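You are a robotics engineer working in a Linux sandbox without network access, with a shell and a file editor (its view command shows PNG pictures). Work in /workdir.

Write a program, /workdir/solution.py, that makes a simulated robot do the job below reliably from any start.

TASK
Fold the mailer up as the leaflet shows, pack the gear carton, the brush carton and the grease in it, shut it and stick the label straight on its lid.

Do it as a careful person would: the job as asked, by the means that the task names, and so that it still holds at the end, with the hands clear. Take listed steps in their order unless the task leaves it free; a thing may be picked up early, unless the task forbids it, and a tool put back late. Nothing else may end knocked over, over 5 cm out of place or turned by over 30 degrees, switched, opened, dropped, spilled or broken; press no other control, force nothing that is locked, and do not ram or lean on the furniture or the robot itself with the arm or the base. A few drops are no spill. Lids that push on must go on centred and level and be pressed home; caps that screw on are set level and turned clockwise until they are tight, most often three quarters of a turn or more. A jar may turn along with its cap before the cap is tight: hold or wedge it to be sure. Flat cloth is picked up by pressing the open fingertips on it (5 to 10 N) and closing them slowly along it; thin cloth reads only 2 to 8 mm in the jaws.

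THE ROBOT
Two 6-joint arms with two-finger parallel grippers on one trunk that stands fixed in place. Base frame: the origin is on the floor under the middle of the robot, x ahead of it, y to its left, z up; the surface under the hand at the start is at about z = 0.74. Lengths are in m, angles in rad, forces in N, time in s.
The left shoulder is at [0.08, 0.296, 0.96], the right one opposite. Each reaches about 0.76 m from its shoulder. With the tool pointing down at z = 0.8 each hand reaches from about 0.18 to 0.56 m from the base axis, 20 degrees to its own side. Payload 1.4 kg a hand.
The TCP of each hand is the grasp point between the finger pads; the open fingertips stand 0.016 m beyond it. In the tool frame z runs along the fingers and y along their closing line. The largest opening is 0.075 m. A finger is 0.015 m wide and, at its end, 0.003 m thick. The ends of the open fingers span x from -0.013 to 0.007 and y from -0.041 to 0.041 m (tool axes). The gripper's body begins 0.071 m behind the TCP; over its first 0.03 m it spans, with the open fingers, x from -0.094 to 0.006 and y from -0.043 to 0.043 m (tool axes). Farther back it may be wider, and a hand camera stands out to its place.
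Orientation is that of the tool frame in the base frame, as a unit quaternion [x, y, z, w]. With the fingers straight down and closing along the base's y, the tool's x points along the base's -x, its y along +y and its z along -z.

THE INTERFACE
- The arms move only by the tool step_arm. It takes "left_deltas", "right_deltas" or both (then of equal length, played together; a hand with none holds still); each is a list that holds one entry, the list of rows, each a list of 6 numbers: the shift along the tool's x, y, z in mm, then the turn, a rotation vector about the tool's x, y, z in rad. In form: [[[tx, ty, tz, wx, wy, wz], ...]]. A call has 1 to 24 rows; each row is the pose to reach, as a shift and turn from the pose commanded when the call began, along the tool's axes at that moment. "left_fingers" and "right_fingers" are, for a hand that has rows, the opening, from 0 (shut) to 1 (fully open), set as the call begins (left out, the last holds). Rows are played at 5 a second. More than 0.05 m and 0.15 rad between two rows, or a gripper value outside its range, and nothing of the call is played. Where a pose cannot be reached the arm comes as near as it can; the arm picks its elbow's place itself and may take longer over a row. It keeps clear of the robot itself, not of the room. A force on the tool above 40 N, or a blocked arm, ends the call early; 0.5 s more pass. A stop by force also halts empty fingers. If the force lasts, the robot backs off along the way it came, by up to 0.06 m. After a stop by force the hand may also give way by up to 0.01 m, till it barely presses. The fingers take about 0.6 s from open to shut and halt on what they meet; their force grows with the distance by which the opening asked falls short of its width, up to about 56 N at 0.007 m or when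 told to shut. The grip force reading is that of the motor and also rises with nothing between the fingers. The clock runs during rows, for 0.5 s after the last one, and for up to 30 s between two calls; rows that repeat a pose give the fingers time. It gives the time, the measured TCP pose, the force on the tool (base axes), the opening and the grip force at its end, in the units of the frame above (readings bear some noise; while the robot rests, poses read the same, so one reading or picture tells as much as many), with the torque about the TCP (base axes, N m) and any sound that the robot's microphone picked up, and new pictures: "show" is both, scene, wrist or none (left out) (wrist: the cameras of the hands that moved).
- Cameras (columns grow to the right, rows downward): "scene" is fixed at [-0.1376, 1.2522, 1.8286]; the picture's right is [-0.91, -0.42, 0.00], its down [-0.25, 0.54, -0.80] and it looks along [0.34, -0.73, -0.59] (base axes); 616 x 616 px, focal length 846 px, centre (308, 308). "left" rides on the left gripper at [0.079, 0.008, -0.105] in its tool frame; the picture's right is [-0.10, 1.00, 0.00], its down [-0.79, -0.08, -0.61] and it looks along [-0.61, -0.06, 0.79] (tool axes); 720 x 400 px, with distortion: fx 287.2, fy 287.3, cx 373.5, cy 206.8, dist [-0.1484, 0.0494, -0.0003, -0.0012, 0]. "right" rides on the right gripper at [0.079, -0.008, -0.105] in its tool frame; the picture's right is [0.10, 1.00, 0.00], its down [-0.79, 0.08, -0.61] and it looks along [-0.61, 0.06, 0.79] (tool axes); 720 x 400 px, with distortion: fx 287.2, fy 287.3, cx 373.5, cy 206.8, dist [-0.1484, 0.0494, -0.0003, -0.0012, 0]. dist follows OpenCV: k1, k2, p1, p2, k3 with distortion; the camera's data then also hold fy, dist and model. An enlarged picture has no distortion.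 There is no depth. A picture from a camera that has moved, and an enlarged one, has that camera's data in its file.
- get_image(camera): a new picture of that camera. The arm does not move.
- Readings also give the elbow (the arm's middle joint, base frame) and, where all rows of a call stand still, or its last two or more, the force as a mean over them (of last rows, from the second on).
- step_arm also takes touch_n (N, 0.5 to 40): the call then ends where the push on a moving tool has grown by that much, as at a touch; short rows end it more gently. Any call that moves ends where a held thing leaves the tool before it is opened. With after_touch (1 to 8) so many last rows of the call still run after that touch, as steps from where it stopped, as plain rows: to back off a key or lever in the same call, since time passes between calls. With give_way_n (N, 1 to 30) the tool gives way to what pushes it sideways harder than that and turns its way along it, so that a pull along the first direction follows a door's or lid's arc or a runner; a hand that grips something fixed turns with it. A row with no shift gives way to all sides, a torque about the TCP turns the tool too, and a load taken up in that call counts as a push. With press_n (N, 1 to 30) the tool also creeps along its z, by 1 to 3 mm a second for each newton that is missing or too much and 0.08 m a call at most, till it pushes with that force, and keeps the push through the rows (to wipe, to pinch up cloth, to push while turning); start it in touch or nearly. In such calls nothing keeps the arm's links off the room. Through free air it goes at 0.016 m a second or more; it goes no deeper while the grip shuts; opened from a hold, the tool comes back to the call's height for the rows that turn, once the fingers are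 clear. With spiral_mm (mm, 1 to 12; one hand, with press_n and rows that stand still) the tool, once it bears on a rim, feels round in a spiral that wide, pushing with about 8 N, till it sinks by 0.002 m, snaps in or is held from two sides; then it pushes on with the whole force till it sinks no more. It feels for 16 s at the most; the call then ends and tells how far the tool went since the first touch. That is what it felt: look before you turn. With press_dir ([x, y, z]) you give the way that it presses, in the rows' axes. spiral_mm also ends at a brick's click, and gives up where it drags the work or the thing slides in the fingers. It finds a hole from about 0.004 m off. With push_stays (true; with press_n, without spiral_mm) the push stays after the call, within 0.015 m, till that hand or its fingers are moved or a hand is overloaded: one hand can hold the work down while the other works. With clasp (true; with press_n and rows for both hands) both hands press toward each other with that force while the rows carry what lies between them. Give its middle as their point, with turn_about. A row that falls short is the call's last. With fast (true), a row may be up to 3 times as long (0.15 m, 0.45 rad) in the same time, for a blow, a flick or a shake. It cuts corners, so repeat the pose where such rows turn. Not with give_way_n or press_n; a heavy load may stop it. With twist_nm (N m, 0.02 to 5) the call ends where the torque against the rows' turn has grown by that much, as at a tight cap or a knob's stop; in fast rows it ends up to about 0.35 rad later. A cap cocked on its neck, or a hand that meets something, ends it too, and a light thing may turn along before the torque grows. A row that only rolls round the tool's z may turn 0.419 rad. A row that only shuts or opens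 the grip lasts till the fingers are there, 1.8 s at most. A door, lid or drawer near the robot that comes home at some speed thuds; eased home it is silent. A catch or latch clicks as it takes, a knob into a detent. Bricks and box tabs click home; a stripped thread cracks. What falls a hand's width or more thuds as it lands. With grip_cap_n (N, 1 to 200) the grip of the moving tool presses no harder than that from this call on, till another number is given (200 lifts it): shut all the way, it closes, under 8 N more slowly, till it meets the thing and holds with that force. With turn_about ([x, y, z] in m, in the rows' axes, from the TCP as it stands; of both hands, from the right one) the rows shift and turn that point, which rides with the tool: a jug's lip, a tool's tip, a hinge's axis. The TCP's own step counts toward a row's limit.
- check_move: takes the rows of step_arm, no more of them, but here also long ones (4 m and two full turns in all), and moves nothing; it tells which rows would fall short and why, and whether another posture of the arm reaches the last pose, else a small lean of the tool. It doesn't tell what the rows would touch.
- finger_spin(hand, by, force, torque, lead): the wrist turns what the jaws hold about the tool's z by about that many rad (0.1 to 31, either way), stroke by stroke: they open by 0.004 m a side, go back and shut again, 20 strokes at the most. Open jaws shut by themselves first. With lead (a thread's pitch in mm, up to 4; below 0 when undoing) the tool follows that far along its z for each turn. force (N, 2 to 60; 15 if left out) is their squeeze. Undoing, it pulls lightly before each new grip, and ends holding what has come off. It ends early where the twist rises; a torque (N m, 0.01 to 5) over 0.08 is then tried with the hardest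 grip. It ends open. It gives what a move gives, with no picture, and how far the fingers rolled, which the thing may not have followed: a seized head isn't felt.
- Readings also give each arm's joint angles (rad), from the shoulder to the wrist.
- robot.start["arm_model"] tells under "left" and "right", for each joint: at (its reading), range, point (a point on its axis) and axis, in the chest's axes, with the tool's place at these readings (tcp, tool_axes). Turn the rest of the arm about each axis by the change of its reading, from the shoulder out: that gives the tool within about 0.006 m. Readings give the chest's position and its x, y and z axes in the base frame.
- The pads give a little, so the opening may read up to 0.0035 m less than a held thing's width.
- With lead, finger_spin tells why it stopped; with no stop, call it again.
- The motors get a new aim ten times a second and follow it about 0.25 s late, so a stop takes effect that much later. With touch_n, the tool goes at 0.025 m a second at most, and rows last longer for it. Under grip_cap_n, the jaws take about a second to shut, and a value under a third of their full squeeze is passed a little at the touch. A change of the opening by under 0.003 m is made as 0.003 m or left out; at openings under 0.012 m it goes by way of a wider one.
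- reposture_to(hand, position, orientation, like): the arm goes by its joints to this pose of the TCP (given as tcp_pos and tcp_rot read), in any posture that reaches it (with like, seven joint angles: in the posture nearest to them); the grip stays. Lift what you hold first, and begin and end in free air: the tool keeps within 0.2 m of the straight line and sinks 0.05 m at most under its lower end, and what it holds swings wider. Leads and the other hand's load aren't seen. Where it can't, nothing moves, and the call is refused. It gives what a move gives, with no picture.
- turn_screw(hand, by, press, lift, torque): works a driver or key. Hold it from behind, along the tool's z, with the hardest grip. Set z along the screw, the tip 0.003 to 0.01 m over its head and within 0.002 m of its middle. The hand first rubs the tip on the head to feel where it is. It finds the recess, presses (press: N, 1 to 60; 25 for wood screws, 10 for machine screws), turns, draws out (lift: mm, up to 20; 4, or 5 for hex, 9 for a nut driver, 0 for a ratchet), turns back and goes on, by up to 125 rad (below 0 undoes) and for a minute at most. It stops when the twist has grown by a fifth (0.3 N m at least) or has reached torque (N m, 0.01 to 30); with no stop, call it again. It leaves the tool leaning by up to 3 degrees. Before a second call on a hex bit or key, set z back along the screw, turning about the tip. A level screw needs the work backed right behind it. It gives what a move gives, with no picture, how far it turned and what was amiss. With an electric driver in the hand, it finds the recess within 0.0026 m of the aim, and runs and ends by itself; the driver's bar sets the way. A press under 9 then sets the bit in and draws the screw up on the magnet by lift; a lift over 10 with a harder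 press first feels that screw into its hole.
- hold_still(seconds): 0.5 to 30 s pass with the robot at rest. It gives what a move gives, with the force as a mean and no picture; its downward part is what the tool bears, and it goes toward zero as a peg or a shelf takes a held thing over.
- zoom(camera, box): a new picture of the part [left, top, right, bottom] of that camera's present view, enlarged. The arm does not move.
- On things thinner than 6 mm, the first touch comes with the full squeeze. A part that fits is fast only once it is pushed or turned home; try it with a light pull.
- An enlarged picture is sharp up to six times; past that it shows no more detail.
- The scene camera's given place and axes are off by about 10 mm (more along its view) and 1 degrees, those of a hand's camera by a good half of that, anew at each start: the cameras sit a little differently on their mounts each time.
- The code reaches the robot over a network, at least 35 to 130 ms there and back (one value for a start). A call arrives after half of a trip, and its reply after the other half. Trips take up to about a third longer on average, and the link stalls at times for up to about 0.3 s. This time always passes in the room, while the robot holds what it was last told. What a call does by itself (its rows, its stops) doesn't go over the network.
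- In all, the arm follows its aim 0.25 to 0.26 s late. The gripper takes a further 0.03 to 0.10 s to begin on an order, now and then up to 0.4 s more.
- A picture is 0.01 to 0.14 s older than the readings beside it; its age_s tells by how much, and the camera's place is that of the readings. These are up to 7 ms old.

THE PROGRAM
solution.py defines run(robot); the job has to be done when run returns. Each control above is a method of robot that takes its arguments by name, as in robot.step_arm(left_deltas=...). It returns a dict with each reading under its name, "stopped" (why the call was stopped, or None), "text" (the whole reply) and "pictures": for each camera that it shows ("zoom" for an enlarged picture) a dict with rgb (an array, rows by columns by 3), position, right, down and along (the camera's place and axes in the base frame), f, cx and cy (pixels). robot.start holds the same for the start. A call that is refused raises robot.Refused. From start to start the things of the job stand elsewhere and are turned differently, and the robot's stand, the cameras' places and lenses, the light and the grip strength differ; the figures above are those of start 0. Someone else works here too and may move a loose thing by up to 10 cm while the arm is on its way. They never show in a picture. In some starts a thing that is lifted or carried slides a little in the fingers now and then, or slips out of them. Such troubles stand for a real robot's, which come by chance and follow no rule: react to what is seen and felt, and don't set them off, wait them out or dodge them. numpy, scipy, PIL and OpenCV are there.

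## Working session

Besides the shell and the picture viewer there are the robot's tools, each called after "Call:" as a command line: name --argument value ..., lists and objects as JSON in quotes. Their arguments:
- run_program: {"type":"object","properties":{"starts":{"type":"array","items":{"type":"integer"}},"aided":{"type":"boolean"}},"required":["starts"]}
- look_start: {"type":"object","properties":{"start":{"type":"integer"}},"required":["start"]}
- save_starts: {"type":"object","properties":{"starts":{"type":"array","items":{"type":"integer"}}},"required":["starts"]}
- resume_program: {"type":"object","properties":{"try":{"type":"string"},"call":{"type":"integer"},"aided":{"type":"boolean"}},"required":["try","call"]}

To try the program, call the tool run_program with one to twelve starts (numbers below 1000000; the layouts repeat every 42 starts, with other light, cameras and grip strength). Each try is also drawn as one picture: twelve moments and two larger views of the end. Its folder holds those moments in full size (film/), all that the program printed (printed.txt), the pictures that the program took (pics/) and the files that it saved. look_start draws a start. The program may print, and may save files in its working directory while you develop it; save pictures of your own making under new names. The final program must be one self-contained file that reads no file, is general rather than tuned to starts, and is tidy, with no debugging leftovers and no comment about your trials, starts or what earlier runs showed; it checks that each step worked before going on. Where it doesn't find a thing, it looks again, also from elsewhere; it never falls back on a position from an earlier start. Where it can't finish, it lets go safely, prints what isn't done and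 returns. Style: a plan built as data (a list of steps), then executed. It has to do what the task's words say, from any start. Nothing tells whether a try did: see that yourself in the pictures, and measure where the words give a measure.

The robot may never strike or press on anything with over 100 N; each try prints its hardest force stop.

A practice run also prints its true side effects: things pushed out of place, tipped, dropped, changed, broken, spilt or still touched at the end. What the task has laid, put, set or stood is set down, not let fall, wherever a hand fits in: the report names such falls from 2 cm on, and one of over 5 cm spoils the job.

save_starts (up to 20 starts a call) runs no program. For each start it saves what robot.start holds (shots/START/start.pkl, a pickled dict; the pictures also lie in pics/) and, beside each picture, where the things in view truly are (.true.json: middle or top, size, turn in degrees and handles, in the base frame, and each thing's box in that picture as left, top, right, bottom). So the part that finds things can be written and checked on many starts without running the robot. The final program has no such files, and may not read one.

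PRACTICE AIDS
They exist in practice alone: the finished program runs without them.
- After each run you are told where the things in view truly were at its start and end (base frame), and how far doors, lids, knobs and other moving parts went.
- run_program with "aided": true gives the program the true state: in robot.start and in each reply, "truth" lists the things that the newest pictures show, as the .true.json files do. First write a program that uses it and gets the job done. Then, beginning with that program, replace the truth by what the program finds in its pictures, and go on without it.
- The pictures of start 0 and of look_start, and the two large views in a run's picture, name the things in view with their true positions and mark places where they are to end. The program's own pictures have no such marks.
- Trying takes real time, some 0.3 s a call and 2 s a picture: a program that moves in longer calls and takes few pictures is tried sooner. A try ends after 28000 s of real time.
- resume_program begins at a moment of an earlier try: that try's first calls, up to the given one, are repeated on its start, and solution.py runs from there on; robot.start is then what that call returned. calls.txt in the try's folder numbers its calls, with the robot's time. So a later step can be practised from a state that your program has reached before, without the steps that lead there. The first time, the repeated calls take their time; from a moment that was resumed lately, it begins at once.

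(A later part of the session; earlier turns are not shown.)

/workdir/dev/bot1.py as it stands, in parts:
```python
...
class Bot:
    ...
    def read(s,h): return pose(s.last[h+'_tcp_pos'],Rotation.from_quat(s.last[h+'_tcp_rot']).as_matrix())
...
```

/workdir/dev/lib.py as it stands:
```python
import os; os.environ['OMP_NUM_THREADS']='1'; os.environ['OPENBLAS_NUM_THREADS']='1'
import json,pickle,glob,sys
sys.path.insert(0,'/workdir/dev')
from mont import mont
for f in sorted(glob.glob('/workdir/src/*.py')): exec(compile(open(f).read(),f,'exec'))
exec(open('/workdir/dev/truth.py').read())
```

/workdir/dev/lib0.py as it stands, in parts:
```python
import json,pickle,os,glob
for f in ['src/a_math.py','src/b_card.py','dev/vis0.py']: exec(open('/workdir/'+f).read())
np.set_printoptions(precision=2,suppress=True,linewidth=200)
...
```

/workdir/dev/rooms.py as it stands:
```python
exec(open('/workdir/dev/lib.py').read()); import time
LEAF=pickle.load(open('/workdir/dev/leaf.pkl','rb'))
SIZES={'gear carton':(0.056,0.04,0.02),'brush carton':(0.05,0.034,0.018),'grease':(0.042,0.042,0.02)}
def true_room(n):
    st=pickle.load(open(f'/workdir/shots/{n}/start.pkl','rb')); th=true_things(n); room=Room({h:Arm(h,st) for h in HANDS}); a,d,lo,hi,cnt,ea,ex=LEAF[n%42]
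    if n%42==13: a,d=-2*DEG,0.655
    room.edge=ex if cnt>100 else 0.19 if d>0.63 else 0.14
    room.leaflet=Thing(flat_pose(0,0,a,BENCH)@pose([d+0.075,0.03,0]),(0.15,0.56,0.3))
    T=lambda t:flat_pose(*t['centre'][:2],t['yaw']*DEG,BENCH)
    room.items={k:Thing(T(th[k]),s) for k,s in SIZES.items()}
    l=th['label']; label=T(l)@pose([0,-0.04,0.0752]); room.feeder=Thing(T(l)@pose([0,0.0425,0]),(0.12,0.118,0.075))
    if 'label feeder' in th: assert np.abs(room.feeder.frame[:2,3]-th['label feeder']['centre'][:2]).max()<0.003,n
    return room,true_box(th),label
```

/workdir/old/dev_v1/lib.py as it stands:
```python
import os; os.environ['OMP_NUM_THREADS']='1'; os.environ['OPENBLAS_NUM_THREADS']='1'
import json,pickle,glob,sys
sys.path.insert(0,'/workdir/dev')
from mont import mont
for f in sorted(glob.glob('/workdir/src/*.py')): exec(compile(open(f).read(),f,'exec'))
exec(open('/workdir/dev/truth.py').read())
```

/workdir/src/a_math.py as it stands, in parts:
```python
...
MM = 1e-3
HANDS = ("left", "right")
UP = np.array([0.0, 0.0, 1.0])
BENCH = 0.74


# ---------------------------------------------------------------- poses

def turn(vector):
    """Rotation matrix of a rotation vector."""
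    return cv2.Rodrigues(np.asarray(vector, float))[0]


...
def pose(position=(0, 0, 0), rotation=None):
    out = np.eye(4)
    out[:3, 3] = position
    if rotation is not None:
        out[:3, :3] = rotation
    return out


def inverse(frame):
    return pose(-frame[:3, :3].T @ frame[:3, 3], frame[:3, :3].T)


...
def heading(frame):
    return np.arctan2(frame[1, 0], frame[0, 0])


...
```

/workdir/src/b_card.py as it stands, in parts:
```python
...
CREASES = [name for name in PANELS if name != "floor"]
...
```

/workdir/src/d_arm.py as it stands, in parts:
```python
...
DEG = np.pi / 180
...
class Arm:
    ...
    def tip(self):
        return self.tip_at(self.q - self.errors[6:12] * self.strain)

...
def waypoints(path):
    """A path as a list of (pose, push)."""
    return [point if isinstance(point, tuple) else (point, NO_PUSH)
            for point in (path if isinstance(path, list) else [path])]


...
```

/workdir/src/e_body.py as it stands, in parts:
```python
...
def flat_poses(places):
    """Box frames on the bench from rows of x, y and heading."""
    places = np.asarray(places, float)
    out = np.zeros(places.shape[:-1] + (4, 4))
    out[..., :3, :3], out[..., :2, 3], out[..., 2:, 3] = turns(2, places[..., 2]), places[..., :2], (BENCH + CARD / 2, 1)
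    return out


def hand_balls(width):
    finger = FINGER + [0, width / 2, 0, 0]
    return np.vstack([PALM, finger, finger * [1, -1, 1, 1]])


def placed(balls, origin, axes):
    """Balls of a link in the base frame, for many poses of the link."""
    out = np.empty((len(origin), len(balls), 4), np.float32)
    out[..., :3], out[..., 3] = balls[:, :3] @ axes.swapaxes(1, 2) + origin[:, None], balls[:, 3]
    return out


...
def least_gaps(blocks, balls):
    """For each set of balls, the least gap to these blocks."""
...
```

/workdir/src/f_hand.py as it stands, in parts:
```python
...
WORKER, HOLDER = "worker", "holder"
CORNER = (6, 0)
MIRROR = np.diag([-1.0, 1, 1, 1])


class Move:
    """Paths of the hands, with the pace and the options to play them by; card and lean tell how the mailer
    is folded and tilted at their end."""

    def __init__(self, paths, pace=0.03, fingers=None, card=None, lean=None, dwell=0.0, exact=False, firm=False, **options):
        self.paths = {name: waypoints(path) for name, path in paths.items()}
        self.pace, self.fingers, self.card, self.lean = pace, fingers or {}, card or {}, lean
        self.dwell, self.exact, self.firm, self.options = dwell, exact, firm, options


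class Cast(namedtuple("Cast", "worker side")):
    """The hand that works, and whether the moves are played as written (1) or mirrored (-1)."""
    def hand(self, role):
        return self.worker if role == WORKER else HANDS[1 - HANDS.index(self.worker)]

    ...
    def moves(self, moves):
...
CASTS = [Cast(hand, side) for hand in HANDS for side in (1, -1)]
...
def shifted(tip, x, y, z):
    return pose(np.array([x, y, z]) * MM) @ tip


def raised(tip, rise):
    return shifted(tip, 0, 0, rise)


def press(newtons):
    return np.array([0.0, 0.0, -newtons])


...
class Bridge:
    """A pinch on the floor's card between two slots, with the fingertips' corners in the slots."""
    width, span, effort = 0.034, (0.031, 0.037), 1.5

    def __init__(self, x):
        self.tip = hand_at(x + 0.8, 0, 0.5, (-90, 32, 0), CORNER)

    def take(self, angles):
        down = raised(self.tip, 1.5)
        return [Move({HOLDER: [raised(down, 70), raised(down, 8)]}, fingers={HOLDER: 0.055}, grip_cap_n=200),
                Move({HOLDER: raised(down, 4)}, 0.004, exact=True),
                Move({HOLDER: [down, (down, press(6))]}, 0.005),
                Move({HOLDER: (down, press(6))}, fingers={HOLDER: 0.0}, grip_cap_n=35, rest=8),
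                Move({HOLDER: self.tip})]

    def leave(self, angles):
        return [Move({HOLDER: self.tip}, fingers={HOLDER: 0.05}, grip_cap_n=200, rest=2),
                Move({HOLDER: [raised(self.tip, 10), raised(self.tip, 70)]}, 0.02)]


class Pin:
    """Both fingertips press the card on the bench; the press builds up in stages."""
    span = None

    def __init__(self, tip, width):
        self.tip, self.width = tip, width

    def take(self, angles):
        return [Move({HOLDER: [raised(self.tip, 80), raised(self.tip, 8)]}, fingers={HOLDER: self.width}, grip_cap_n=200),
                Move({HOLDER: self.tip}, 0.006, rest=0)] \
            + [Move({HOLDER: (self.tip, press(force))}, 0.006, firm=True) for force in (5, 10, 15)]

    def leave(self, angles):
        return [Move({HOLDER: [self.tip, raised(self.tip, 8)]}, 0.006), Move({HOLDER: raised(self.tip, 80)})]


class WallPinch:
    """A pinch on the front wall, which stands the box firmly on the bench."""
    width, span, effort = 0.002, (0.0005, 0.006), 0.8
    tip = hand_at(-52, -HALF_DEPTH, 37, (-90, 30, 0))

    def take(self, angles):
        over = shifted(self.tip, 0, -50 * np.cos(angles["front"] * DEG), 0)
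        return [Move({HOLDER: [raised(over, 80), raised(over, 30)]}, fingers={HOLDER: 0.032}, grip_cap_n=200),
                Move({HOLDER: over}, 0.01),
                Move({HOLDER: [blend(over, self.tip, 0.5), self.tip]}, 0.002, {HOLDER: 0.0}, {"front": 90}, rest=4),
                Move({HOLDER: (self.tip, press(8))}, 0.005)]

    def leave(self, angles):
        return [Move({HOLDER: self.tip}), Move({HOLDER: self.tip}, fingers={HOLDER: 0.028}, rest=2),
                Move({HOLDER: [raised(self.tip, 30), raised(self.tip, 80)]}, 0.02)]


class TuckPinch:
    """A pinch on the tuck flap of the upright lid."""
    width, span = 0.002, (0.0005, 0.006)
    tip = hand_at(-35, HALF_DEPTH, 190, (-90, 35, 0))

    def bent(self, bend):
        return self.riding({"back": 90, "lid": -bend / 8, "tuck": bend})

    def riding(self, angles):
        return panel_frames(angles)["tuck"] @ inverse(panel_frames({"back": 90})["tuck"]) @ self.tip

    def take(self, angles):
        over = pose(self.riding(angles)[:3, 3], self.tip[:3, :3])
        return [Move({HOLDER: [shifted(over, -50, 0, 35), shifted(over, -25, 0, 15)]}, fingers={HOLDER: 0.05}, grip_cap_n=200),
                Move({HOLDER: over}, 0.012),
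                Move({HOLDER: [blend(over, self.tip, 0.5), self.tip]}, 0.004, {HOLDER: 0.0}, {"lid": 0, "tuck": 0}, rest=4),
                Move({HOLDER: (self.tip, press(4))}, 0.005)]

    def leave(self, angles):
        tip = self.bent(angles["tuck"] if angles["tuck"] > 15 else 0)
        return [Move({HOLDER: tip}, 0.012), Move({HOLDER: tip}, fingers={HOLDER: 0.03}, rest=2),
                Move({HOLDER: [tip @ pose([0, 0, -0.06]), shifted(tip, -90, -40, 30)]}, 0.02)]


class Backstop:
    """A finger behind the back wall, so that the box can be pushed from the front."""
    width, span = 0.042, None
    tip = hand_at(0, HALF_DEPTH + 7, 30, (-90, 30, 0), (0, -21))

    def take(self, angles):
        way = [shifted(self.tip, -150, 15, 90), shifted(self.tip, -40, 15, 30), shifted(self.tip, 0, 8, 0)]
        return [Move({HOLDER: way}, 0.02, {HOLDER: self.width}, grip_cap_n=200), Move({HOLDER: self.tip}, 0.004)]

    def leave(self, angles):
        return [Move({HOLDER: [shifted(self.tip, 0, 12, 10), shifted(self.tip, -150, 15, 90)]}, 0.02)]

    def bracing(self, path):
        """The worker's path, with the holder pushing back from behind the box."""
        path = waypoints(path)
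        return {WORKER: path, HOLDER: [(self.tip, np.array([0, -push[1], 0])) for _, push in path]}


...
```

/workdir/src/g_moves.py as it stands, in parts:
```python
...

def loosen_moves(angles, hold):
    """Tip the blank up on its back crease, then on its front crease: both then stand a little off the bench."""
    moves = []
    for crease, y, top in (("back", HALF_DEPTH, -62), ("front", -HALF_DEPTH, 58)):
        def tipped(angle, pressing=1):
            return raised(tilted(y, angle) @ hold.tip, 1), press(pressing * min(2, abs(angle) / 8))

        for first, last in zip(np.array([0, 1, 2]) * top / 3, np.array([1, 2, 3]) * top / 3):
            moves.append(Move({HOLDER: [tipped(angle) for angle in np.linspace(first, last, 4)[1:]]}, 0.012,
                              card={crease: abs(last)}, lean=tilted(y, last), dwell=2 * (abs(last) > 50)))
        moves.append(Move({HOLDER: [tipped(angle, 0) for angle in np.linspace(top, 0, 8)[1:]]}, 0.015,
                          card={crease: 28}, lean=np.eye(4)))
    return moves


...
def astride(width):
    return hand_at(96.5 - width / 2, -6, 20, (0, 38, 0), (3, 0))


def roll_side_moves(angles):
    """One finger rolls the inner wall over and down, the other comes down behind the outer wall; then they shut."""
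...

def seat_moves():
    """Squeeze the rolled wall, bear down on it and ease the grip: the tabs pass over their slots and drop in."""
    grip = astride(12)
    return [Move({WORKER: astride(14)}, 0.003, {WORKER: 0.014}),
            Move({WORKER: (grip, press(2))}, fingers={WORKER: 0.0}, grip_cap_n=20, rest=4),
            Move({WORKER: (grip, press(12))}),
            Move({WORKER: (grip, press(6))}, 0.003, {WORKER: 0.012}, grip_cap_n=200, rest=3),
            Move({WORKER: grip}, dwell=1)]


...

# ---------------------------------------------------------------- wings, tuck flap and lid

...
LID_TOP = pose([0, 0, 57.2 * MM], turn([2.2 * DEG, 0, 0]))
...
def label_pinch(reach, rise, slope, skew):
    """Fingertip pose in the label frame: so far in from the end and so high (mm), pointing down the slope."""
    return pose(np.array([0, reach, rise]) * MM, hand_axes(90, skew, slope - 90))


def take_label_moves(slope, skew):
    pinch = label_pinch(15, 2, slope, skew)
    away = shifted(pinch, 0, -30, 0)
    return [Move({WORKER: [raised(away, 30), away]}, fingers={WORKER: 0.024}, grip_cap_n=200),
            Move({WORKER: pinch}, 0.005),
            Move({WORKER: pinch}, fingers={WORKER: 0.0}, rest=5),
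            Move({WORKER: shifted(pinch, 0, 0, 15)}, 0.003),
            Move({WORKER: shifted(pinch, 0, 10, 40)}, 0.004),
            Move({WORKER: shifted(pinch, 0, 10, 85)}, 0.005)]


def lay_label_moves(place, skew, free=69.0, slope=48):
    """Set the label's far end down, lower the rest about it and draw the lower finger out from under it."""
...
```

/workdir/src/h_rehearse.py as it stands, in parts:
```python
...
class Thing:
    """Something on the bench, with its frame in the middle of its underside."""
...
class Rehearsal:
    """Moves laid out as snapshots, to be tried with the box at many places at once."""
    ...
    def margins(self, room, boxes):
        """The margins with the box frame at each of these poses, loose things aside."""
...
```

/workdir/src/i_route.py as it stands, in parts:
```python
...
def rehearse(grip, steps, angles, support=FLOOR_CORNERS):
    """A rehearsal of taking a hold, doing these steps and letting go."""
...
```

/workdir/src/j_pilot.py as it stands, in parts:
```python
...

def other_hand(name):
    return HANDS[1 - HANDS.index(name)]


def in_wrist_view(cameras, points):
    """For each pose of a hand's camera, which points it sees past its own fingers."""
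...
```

```bash
cd /workdir && python3 - <<'EOF'
def sub(f,a,b,n=1):
    s=open(f).read(); assert s.count(a)>=1,(f,a); open(f,'w').write(s.replace(a,b) if n==0 else s.replace(a,b,n))
# moves: checks as data
sub('src/f_hand.py','''    """Paths of the hands, with the pace and the options to play them by; card and lean tell how the mailer
    is folded and tilted at their end."""

    def __init__(self, paths, pace=0.03, fingers=None, card=None, lean=None, dwell=0.0, exact=False, firm=False, **options):
        self.paths = {name: waypoints(path) for name, path in paths.items()}
        self.pace, self.fingers, self.card, self.lean = pace, fingers or {}, card or {}, lean
        self.dwell, self.exact, self.firm, self.options = dwell, exact, firm, options
''','''    """Paths of the hands, with the pace and the options to play them by. Card and lean tell how the mailer is
    folded and tilted at their end; span is the opening that a good grip then reads. An exact move is corrected
    till it arrives, a firm one must meet resistance, and one with clicks is left out once so many were heard."""

    def __init__(self, paths, pace=0.03, fingers=None, card=None, lean=None, dwell=0.0,
                 exact=False, firm=False, span=None, clicks=None, **options):
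        self.paths = {name: waypoints(path) for name, path in paths.items()}
        self.pace, self.fingers, self.card, self.lean, self.dwell = pace, fingers or {}, card or {}, lean, dwell
        self.exact, self.firm, self.span, self.clicks, self.options = exact, firm, span, clicks, options
''')
sub('src/f_hand.py','''    width, span, effort = 0.034, (0.031, 0.037), 1.5
''','''    effort = 1.5
''')
sub('src/f_hand.py','''fingers={HOLDER: 0.0}, grip_cap_n=35, rest=8),''','''fingers={HOLDER: 0.0}, span=(0.031, 0.037), grip_cap_n=35, rest=8),''')
sub('src/f_hand.py','''in stages."""
    span = None
''','''in stages."""
''')
sub('src/f_hand.py','''    width, span, effort = 0.002, (0.0005, 0.006), 0.8
''','''    effort = 0.8
''')
sub('src/f_hand.py','''{HOLDER: 0.0}, {"front": 90}, rest=4),''','''{HOLDER: 0.0}, {"front": 90}, span=ON_CARD, rest=4),''')
sub('src/f_hand.py','''    width, span = 0.002, (0.0005, 0.006)
''','')
sub('src/f_hand.py','''{HOLDER: 0.0}, {"lid": 0, "tuck": 0}, rest=4),''','''{HOLDER: 0.0}, {"lid": 0, "tuck": 0},
                     span=ON_CARD, rest=4),''')
sub('src/f_hand.py','''    width, span = 0.042, None
''','')
sub('src/f_hand.py','''{HOLDER: self.width}, grip_cap_n=200), Move({HOLDER: self.tip}, 0.004)]''','''{HOLDER: 0.042}, grip_cap_n=200), Move({HOLDER: self.tip}, 0.004)]''')
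sub('src/f_hand.py','''CORNER = (6, 0)
''','''CORNER = (6, 0)
ON_CARD = (0.0005, 0.007)
''')
sub('src/f_hand.py','''HANDS[1 - HANDS.index(self.worker)]''','''other_hand(self.worker)''')
sub('src/j_pilot.py','''def other_hand(name):
    return HANDS[1 - HANDS.index(name)]


''','')
sub('src/a_math.py','''BENCH = 0.74
''','''BENCH = 0.74


def other_hand(name):
    return HANDS[1 - HANDS.index(name)]
''')
s=open('src/g_moves.py').read()
a=s.index('def seat_moves'); b=s.index('# ---------------------------------------------------------------- wings')
s=s[:a]+'''def seat_moves(width):
    """Squeeze the rolled wall, bear down on it and ease the grip: the tabs pass over their slots and click in."""
    grip = astride(12)
    return [Move({WORKER: astride(14)}, 0.003, {WORKER: 0.014}, clicks=2),
            Move({WORKER: (grip, press(2))}, fingers={WORKER: 0.0}, clicks=2, grip_cap_n=20, rest=4),
            Move({WORKER: (grip, press(12))}, clicks=2),
            Move({WORKER: (grip, press(6))}, 0.003, {WORKER: width * MM}, clicks=2, grip_cap_n=200, rest=3),
            Move({WORKER: grip}, dwell=1, clicks=2)]


def lock_side_moves(angles):
    grip = astride(12)
    return roll_side_moves(angles) + [move for width in (12, 11, 13, 10) for move in seat_moves(width)] \\
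        + [Move({WORKER: grip}, fingers={WORKER: 0.028}, grip_cap_n=200, rest=2),
           Move({WORKER: [raised(grip, 50), raised(grip, 95)]}, 0.02)]


# ---------------------------------------------------------------- packing

def hover_move(grasp, width):
    return Move({WORKER: raised(grasp, 70)}, fingers={WORKER: min(width + 0.026, 0.075)}, grip_cap_n=200, rest=2)


def pick_moves(grasp, width):
    return [Move({WORKER: raised(grasp, 35)}, rest=0), Move({WORKER: grasp}, 0.008),
            Move({WORKER: grasp}, fingers={WORKER: 0.0}, span=(width - 0.007, width + 0.003), grip_cap_n=18, rest=6),
            Move({WORKER: [raised(grasp, 15), raised(grasp, 35)]}, 0.015, span=(width - 0.007, width + 0.003), carrying=True)]


def put_moves(grasp, width, rise):
    return [Move({WORKER: [raised(grasp, rise), raised(grasp, 15)]}, 0.02, carrying=True),
            Move({WORKER: (grasp, press(1))}, 0.004, carrying=True),
            Move({WORKER: grasp}, fingers={WORKER: width + 0.008}, grip_cap_n=200, rest=2),
            Move({WORKER: [raised(grasp, 25), raised(grasp, max(rise, 60))]}, 0.015)]


'''+s[b:]
open('src/g_moves.py','w').write(s)
sub('src/g_moves.py','def loosen_moves(angles, hold):','def loosen_moves(hold):')
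sub('src/g_moves.py','''rest=5),
            Move({WORKER: shifted(pinch, 0, 0, 15)}''','''rest=5),
            Move({WORKER: shifted(pinch, 0, 0, 15)}''')
EOF
cat > /tmp/q.py <<'EOF'
exec(open('/workdir/dev/rooms.py').read())
room,B,L=true_room(25)
# which sides can lay, by box place
ang={k:0 for k in CREASES}; ang.update({'front':90,'back':90,'lid':91,'tuck':88})
for s in('left','right'): ang.update({s+' front ear':90,s+' back ear':90,s+' outer':90,s+' top':82,s+' inner':98,s+' wing':88})
for side in(1,-1):
  for flip in (0,1):
    for skew in(-20,0,20):
        place=LID_TOP@pose([side*0.0207,0,0],turn(UP*np.pi*flip))@pose([0,-0.04,0])
        R=Rehearsal(Cast('right',side).moves(lay_label_moves(place,skew)),ang)
        P=[(x,y,(w-90)*DEG) for w in(-10,10) for x in(0.3,0.35,0.4) for y in(-0.1,0,0.1)]
        print(side,flip,skew,(R.margins(room,flat_poses(P))*1e3).clip(-1,30).astype(int))
S=[(s,k) for s in(40,55) for k in(-40,-20,0,20,40)]
R={(c,s):Rehearsal(c.moves(take_label_moves(*s))) for c in CASTS if c.worker=='right' for s in S}
for n in range(42):
    room,B,L=true_room(n); f=room.feeder; room.feeder=None
    M={k:r.margins(room,L[None])[0]*1e3 for k,r in R.items()}
    if n<4 or M[Cast('right',1),(40,0)]<12: print(n,L[:2,3],round(heading(L)/DEG+90),'|',' | '.join(' '.join('%3.0f'%max(-1,M[c,s]) for s in S) for c in CASTS if c.worker=='right'))
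EOF
python3 /tmp/q.py
```

```text
1 0 -20 [-1 -1 -1 24 22 -1 30 30 -1 -1 -1 -1 13 13 13 30 30 30]
1 0 0 [-1 -1 -1 13 13 13 30 30 30 -1 -1 -1  5  5  5 30 30 30]
1 0 20 [-1 -1 -1  7  7  7 30 30 30 -1 -1 -1 -1  1  1 14 30 30]
1 1 -20 [-1 -1 -1 -1 -1 -1 -1 -1 -1 -1 -1 -1 -1 -1 -1 -1 -1 -1]
1 1 0 [-1 -1 -1 -1 -1 -1 -1 -1 -1 -1 -1 -1 -1 -1 -1 -1 -1 -1]
1 1 20 [-1 -1 -1 -1 -1 -1 -1 -1 -1 -1 -1 -1 -1 -1 -1 -1 -1 -1]
-1 0 -20 [-1 -1 -1 -1 -1 -1  0 -1 -1 -1 -1 -1 -1 -1 -1 13 13  0]
-1 0 0 [-1 -1 -1 -1 -1 -1 -1 -1 -1 -1 -1 -1 -1 -1 -1 13 -1 -1]
-1 0 20 [-1 -1 -1 -1 -1 -1 -1 -1 -1 -1 -1 -1 -1 -1 -1 -1 -1 -1]
-1 1 -20 [-1 -1 -1 -1 -1 -1 -1 -1 -1 -1 -1 -1 -1 -1 -1 -1 -1 -1]
-1 1 0 [-1 -1 -1 -1 -1 -1 -1 -1 -1 -1 -1 -1 -1 -1 -1 -1 -1 -1]
-1 1 20 [-1 -1 -1 -1 -1 -1 -1 -1 -1 -1 -1 -1 -1 -1 -1 -1 -1 -1]
0 [ 0.43 -0.32] 29 |  18   9  -1  -1  -1  34  11  -1  -1  -1 |  24  82  77  32   8   7  90 103  60  34
1 [ 0.52 -0.39] 13 |  47  33  11  -1  -1  43  28   5  -1  -1 |  32  87 109  89  76  -1  86 132 119  97
2 [ 0.23 -0.46] -11 |  -1  -1  -1  -1  -1  -1  -1  -1  -1  -1 |  35  26  -1  -1  -1  32  27   9  -1  -1
3 [ 0.41 -0.41] 37 |  -1  -1  -1  -1  -1  -1  -1  -1  -1  -1 |  -1  38  92  74  27  -1  25 108  90  41
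5 [ 0.32 -0.35] 15 |  -1  -1  -1  -1  -1   7  -1  -1  -1  -1 |  44  37  15  -1  -1  46  55  38  -1  -1
7 [ 0.27 -0.39] -23 |  12  -1  -1  -1  -1  34  19  -1  -1  -1 |  -1  -1  -1  -1  -1  -1  -1  -1  -1  -1
13 [ 0.42 -0.34] 30 |  10   6  -1  -1  -1  24   0  -1  -1  -1 |  10  82  82  33   5  -1  82 106  60  30
14 [ 0.4  -0.35] 29 |   0  -1  -1  -1  -1  19  -1  -1  -1  -1 |   6  82  79  28  -1  -1  79 101  53  21
15 [ 0.24 -0.21] 0 |  -1  -1  -1  -1  -1  -1  -1  -1  -1  -1 |  -1  -1  -1  -1  -1  -1  -1  -1  -1  -1
18 [ 0.41 -0.25] 29 |  33   8   9  -1  -1  56  39  18  -1  -1 |  60  87  42  10   3  56 104  73  44  35
19 [ 0.4  -0.34] 0 |  60  23   4  13  -1  70  55  41  24  -1 |  60  53  16   2  18  70  82  51  40  29
20 [ 0.33 -0.37] 30 |  -1  -1  -1  -1  -1  -1  -1  -1  -1  -1 |  -1  41  25   7  -1  -1  66  54  26  -1
21 [ 0.33 -0.4 ] -22 |  52  17  -1  -1  -1  70  45  17   6  -1 |  30   6  -1  -1  -1  38  33   6  16  -1
23 [ 0.3 -0.4] -22 |  38  -0  -1  -1  -1  59  27   1  -1  -1 |  -0  -1  -1  -1  -1   9   9  -1  -1  -1
27 [ 0.34 -0.42] 24 |  -1  -1  -1  -1  -1  -1  -1  -1  -1  -1 |  -1  48  35  23  -1  -1  61  65  41  -1
29 [ 0.22 -0.43] -31 |  -1  -1  -1  -1  -1  -1  -1  -1  -1  -1 |  -1  -1  -1  -1  -1  -1  -1  -1  -1  -1
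31 [ 0.46 -0.37] 38 |  -1  -1  -1  -1  -1  -1  -1  -1  -1  -1 |  -1  61  98  79  39  -1  34 118  99  56
32 [ 0.34 -0.38] 2 |  14  -1  -1  -1  -1  37  11  12  -1  -1 |  50  48   5  -1  -1  69  63  37   9   8
35 [ 0.32 -0.31] -15 |  45  37  -1  -1  -1  70  57  18  -1  -1 |   6  -1  -1  -1  -1  33   1  -1  -1  -1
38 [ 0.31 -0.36] 18 |  -1  -1  -1  -1  -1  -1  -1  -1  -1  -1 |  36  36  23  -1  -1  31  54  43  -1  -1
41 [ 0.41 -0.45] 40 |  -1  -1  -1  -1  -1  -1  -1  -1  -1  -1 |  -1   4  89  77  41  -1   1  89  93  50
```

```bash
cd /workdir && cat > dev/t32.py <<'EOF'
exec(open('/workdir/dev/rooms.py').read())
room,B,L=true_room(25); room.edge=0.14; room.feeder=None; room.leaflet=None
ang={k:0 for k in CREASES}; ang.update({'front':90,'back':88})
for s in('left','right'): ang.update({s+' front ear':90,s+' back ear':90,s+' outer':90,s+' top':82,s+' inner':98})
Step=namedtuple('Step','moves')
xs=np.arange(0.28,0.5,0.02); ys=np.arange(-0.2,0.21,0.04); ws=(-22,-15,-7,0,7,15,22)
P=np.array([(x,y,(w-90)*DEG) for w in ws for x in xs for y in ys]); BX=flat_poses(P)
def best(sides,hold,steps,a):
    R=[rehearse(Grip(c,hold),[Step(f) for f in steps],a) for c in CASTS if c.side in sides]
    return np.max([r.margins(room,BX) for r in R],0),R[0].end
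def show(tag,m):
    m=m.reshape(len(ws),len(xs),len(ys)); print(tag)
    for i,x in enumerate(xs): print('%.2f'%x,' | '.join(''.join('.' if v<=0 else str(int(min(9,v*1e3/3))) for v in m[k,i,::-1]) for k in range(len(ws))))
M=[]
for sides,hold,steps in(((1,),TUCK_PINCH,[wing_moves]),((-1,),TUCK_PINCH,[wing_moves,bend_tuck_moves]),((1,-1),None,[lower_lid_moves]),((1,-1),BACKSTOP,[curl_tuck_moves,tuck_in_moves]),((1,-1),None,[press_lid_moves])):
    m,ang=best(sides,hold,steps,ang); M.append(m)
show('lid group (yaw %s; y .2..-.2)'%(ws,),np.min(M,0))
for side,skew,slope in((1,0,48),(1,-40,48),(-1,0,48),(-1,-20,48),(-1,-40,48),(-1,-20,60)):
    place=LID_TOP@pose([side*0.0207,-0.04,0])
    show(f'lay {side} {skew} {slope}',Rehearsal(Cast('right',side).moves(lay_label_moves(place,skew,slope=slope)),ang).margins(room,BX))
EOF
python3 dev/t32.py
```

```text
lid group (yaw (-22, -15, -7, 0, 7, 15, 22); y .2..-.2)
0.28 .....000... | ........... | ........... | ........... | ........... | ........... | ..0000.....
0.30 .....444... | ....111.... | ........... | ........... | ........... | ..11111.... | ..3444.....
0.32 .....120... | ....3663... | ....3331... | ...11111... | ..33333.... | ..66663.... | ...232.....
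0.34 ........... | ....3565... | ...288850.. | ..0666660.. | ..588882... | ..47763.... | ...........
0.36 ........... | ....022.... | ...389995.. | ..1999991.. | ..799993... | ...1331.... | ...........
0.38 ........... | ........... | ...35776... | ..2999992.. | ...89863... | ........... | ...........
0.40 ........... | ........... | ....232.... | ..3799973.. | ...24430... | ........... | ...........
0.42 ........... | ........... | ........... | ...46774... | ........... | ........... | ...........
0.44 ........... | ........... | ........... | ....12..... | ........... | ........... | ...........
0.46 ........... | ........... | ........... | ........... | ........... | ........... | ...........
0.48 ........... | ........... | ........... | ........... | ........... | ........... | ...........
lay 1 0 48
0.28 ........... | ........... | ........... | ........... | ........... | ........... | ...........
0.30 ........... | ........... | ........... | ........... | ........... | ........... | ...........
0.32 ........... | ........... | ........... | ........... | ........... | ........... | ...........
0.34 ...22222222 | ..111111111 | .0111111111 | .011111111. | ........... | ........... | ...........
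0.36 ...66666666 | ..777777777 | .7777777776 | .788888887. | 5555555552. | 444444444.. | 333333330..
0.38 ...89999999 | ..999999999 | .9999999998 | .9999999992 | 9999999994. | 999999996.. | 999999993..
0.40 ...99999999 | ..999999999 | ..999999999 | .9999999995 | 99999999971 | 9999999983. | 9999999961.
0.42 ...99999999 | ..999999999 | ..999999999 | .9999999998 | 99999999994 | 99999999962 | 99999999941
0.44 ...99999999 | ...99999999 | ..999999999 | .9999999999 | .9999999998 | 99999999996 | 99999999985
0.46 ....9999999 | ...99999999 | ..999999999 | .9999999999 | .9999999999 | 99999999999 | 99999999999
0.48 ....9999999 | ...99999999 | ..999999999 | ..999999999 | .9999999999 | 99999999999 | 99999999999
lay 1 -40 48
0.28 ........... | ........... | ........... | ........... | ........... | ........... | ...........
0.30 ..........3 | ........... | ........... | ........... | ........... | ........... | ...........
0.32 ..........5 | .........46 | ........222 | ........... | ........... | ........... | ...........
0.34 ..........5 | .........49 | ........588 | .......3333 | ......00000 | ........... | ...........
0.36 ..........5 | .........49 | ........699 | .......6999 | ......55555 | ....1111111 | ...........
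0.38 ..........5 | .........59 | ........699 | .......8999 | ......99999 | ....3666666 | ...44444444
0.40 ..........5 | .........59 | ........799 | .......9999 | ......99999 | ....4999999 | ...79999999
0.42 ..........4 | .........59 | ........899 | .......9999 | .....099999 | ....5999999 | ...89999999
0.44 ..........4 | .........59 | ........899 | .......9999 | ......99999 | ....5999999 | ....9999999
0.46 ..........3 | .........49 | ........899 | .......9999 | ......99999 | .....999999 | ....9999999
0.48 ..........1 | .........39 | ........899 | .......9999 | ......99999 | .....999999 | ....9999999
lay -1 0 48
0.28 ........... | ........... | ........... | ........... | ........... | ........... | ...........
0.30 ........... | ........... | ........... | ........... | ........... | ........... | ...........
0.32 ........... | ........... | ........... | ........... | ........... | ........... | ...........
0.34 ........... | ........... | ........... | ........... | ........... | ........... | .....12....
0.36 ........... | ........... | ........... | ........... | ........... | ........... | .....34....
0.38 ........... | ........... | ........... | ........... | ........... | ......23... | ....26730.0
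0.40 ........... | ........... | ........... | ........... | ........2.. | .....046200 | ...14896434
0.42 ........... | ........... | ..........0 | .........30 | .......1621 | .....269644 | ..036999878
0.44 ........... | ........... | ..........4 | ........064 | .......3965 | ....0489988 | ..248999999
0.46 ........... | ........... | ..........6 | ........287 | ......05999 | ....2599999 | .1369999999
0.48 ........... | ........... | .........17 | ........499 | ......27999 | ...03799999 | 02579999999
lay -1 -20 48
0.28 ........... | ........... | ........... | ........... | ........... | ........... | ...........
0.30 ........... | ........... | ........... | ........... | ........... | ........... | ....0......
0.32 ........... | ........... | ........... | ........... | ........... | .....0..... | ...251....4
0.34 ........... | ........... | ........... | ........... | ........... | ....04....1 | ..14752.028
0.36 ........... | ........... | ........... | ........... | ......0.... | ....2630.04 | .0369953469
0.38 ........... | ........... | ........... | ........... | ......40..0 | ...04863347 | 02479997899
0.40 ........... | ........... | ........... | .......30.. | .....154224 | ...25997789 | 13699999999
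0.42 ........... | ........... | ........20. | .......4323 | .....378668 | ..147999999 | 35799999999
0.44 ........... | .........01 | ........343 | ......16767 | ....0489999 | .0258999999 | 46899999999
0.46 ........... | .........15 | ........487 | ......27999 | ....2599999 | .1369999999 | 57999999999
0.48 ..........0 | .........28 | .......1599 | .....038999 | ...03699999 | 02579999999 | 68999999999
lay -1 -40 48
0.28 ........... | ........... | ........... | ........... | ........... | ........... | ..111...1..
0.30 ........... | ........... | ........... | ........... | ........... | ...03....0. | .1366213633
0.32 ........... | ........... | ........... | ........... | ..........3 | ...152..366 | 02589656999
0.34 ........... | ........... | ........... | ..........1 | .....2...39 | ..037533699 | 24699999999
0.36 ........... | ........... | ........... | ..........4 | ....1520269 | ..248977999 | 35899999999
0.38 ........... | ........... | ........... | ......20027 | ....2664699 | .1369999999 | 46999999999
0.40 ........... | ........... | .......1.03 | .....154469 | ...03798999 | 02479999999 | 57999999999
0.42 ........... | ........0.0 | ......04346 | .....268899 | ...15899999 | 13589999999 | 68999999999
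0.44 .........00 | ........234 | ......15779 | ....0379999 | ..026999999 | 24699999999 | 79999999999
0.46 .........14 | ........378 | ......26999 | ....1489999 | ..137999999 | 35799999999 | 89999999999
0.48 .........27 | ........499 | ......27999 | ....2599999 | .0247999999 | 46899999999 | 99999999999
lay -1 -20 60
0.28 ........... | ........... | ........... | ........... | ........... | ........... | ...........
0.30 ........... | ........... | ........... | ........... | ........... | ..........1 | ....1430034
0.32 ........... | ........... | ........... | ........... | ........... | .....030.15 | ...04964469
0.34 ........... | ........... | ........... | ........... | .......1..1 | .....274348 | ...26998899
0.36 ........... | ........... | ........... | ........0.0 | ......04235 | ....0598789 | ..148999999
0.38 ........... | ........... | .........00 | .......0324 | ......28668 | ....2699999 | ..269999999
0.40 ........... | ..........1 | .........43 | .......1767 | ......49999 | ...04899999 | .1479999999
0.42 ........... | ..........4 | ........177 | .......3999 | .....169999 | ...15999999 | 03599999999
0.44 ........... | ..........6 | ........299 | .......4999 | .....279999 | ..037999999 | 14799999999
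0.46 ........... | ..........6 | ........399 | ......05999 | .....389999 | ..148999999 | 35899999999
0.48 ........... | .........06 | ........499 | ......16999 | ....1599999 | .0269999999 | 46999999999
```

```bash
cd /workdir && cat > dev/t33.py <<'EOF'
exec(open('/workdir/dev/rooms.py').read())
SK=range(-90,91,15); SL=(10,25,40,55,70,80)
R={(c.side,s,k):Rehearsal(c.moves(take_label_moves(s,k))) for c in CASTS if c.worker=='right' for s in SL for k in SK}
RL={(c.side,s,k):Rehearsal(c.moves(take_label_moves(s,k))) for c in CASTS if c.worker=='left' for s in SL for k in SK}
for n in (7,15,29,2):
    room,B,L=true_room(n); f=room.feeder; room.feeder=None; fb=Thing(inverse(L)@f.frame,f.size).block
    print(n,L[:2,3],round(heading(L)/DEG+90),'skews',list(SK))
    def g(side,s,k):
        t=Cast('right',side).tip(label_pinch(15,2,s,k)); b=placed(hand_balls(0.024),t[None,:3,3],t[None,:3,:3]); b=b[:,b[0,:,3]>0.006]; return least_gaps([fb],b)[0]+0.008
    for s in SL: print(s,' | '.join(' '.join('%3.0f'%max(-1,min(RR[side,s,k].margins(room,L[None])[0],g(side,s,k) if g(side,s,k)<0.008 else 1)*1e3) for k in SK) for RR in ((R,RL) if n==15 else (R,)) for side in(1,-1)).replace(' -1','  .'))
EOF
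python3 dev/t33.py
```

```text
7 [ 0.27 -0.39] -23 skews [-90, -75, -60, -45, -30, -15, 0, 15, 30, 45, 60, 75, 90]
10   .   .   .   .   .   .   .   .   .   .   .   .   . |   .   .   .   .   .   .   .   .   .   .   .   .   .
25   .   .   .   0   .   .   .   .   .   .   .   .   . |   .   .   .   .   .   .   .   .   .   .   .   .   .
40   .   .   6  19   2   .   .   .   .   .   .   .   . |   .   .   .   .   .   .   .   .   .   .   .   .   .
55   .   .   1  39  25  10   .   .   .   .   .   .   . |   .   .   1   .   .   .   .   .   .   .   .   .   .
70   .   .   1  52  46  41  28  27   2   .   .   .   . |   .   .   1   3   6  11  17  27   7   .   .   .   .
80   .   .   .  52  60  55  50  43  11   .   .   .   . |   .   .   .  14  18  20  29  43  15   .   .   .   .
15 [ 0.24 -0.21] 0 skews [-90, -75, -60, -45, -30, -15, 0, 15, 30, 45, 60, 75, 90]
10   .   .   .   .   .   .   .   .   .   .   .   .   . |   .   .   .   .   .   .   .   .   .   .   .   .   . |   .   .   .   .   .   .   .   .   .   .   .   .   . |   .   .   .   .   .   .   .   .   .   .   .   .   .
25   .   .   .   .   .   .   .   .   .   .   .   .   . |   .   .   .   .   .   .   .   .   .   .   .   .   . |   .   .   .   .   .   .   .   .   .   .   .   .   . |   .   .   .   .   .   .   .   .   .   .   .   .   .
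40   .   .   .   .   .   .   .   .   .   .   .   .   . |   .   .   .   .   .   .   .   .   .   .   .   .   . |   .   .   .   .   .   .   .   .   .   .   .   .   . |   .   .   .   .   .   .   .   .   .   .   .   .   .
55   .   .   .   .   .   .   .   .   .   .   .   .   . |   .   .   .   .   .   .   .   .   .   .   .   .   . |   .   .   .   .   .   .   .   .   .   .   .   .   . |   .   .   .   .   .   .   .   .  -0   .   .  -0   .
70   .   .   .   .   .   7  13  11   .   .   .   .   . |   .   .   .   .   .   .   2   .   .   .   .   .   . |   .   .   .   .   .   .   .   .   .   .   .   .   . |   .   .   .   .   .   .   .   .   9   6   .   .   .
80   .   .   .   4   4  16  25  24  20  17   .   .   . |   .   .   .   4   4  16  12   .   .   .   .   .   . |   .   .   .   .   .   .   .   .   .   .   .   .   . |   .   .   .   .   .   .   .   .  20  17   5   6   .
29 [ 0.22 -0.43] -31 skews [-90, -75, -60, -45, -30, -15, 0, 15, 30, 45, 60, 75, 90]
10   .   .   .   .   .   .   .   .   .   .   .   .   . |   .   .   .   .   .   .   .   .   .   .   .   .   .
25   .   .   .   .   .   .   .   .   .   .   .   .   . |   .   .   .   .   .   .   .   .   .   .   .   .   .
40   .   .   4   .   .   .   .   .   .   .   .   .   . |   .   .   .   .   .   .   .   .   .   .   .   .   .
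55   .   .   1   1   .   .   .   .   .   .   .   .   . |   .   .   .   .   .   .   .   .   .   .   .   .   .
70   .   .   1  16   9   4   .   .   .   .   .   .   . |   .   .   .   .   .   .   .   .   1   .   .   .   .
80   .   .   .  22  17  11   6  -0   .   .   .   .   . |   .   .   .   .   .   .   .   2   6   .   .   .   .
2 [ 0.23 -0.46] -11 skews [-90, -75, -60, -45, -30, -15, 0, 15, 30, 45, 60, 75, 90]
10   .   .   .   .   .   .   .   .   .   .   .   .   . |   .   .   .   .   .   .   .   .   .   .   .   .   .
25   .   .   .   .   .   .   .   .   .   .   .   .   . |   .   .   .   1   4   1   .   .   .   .   .   .   .
40   .   .   .   .   .   .   .   .   .   .   .   .   . |   .   .   .  16  32  14   .   .   .   .   .   .   .
55   .   .   .   .   .   .   .   .   .   .   .   .   . |   .   .   .  17  34  23   9   .   .   .   .   .   .
70   .   .   1   3   3   .   .   .   .   .   .   .   . |   .   .   .   8  37  28  18   9   1   .   1   .   .
80   .   .   .  11  15  18   .   .   .   .   .   .   . |   .   .   .   .  31  32  24  19  17  15  11   .   .
```

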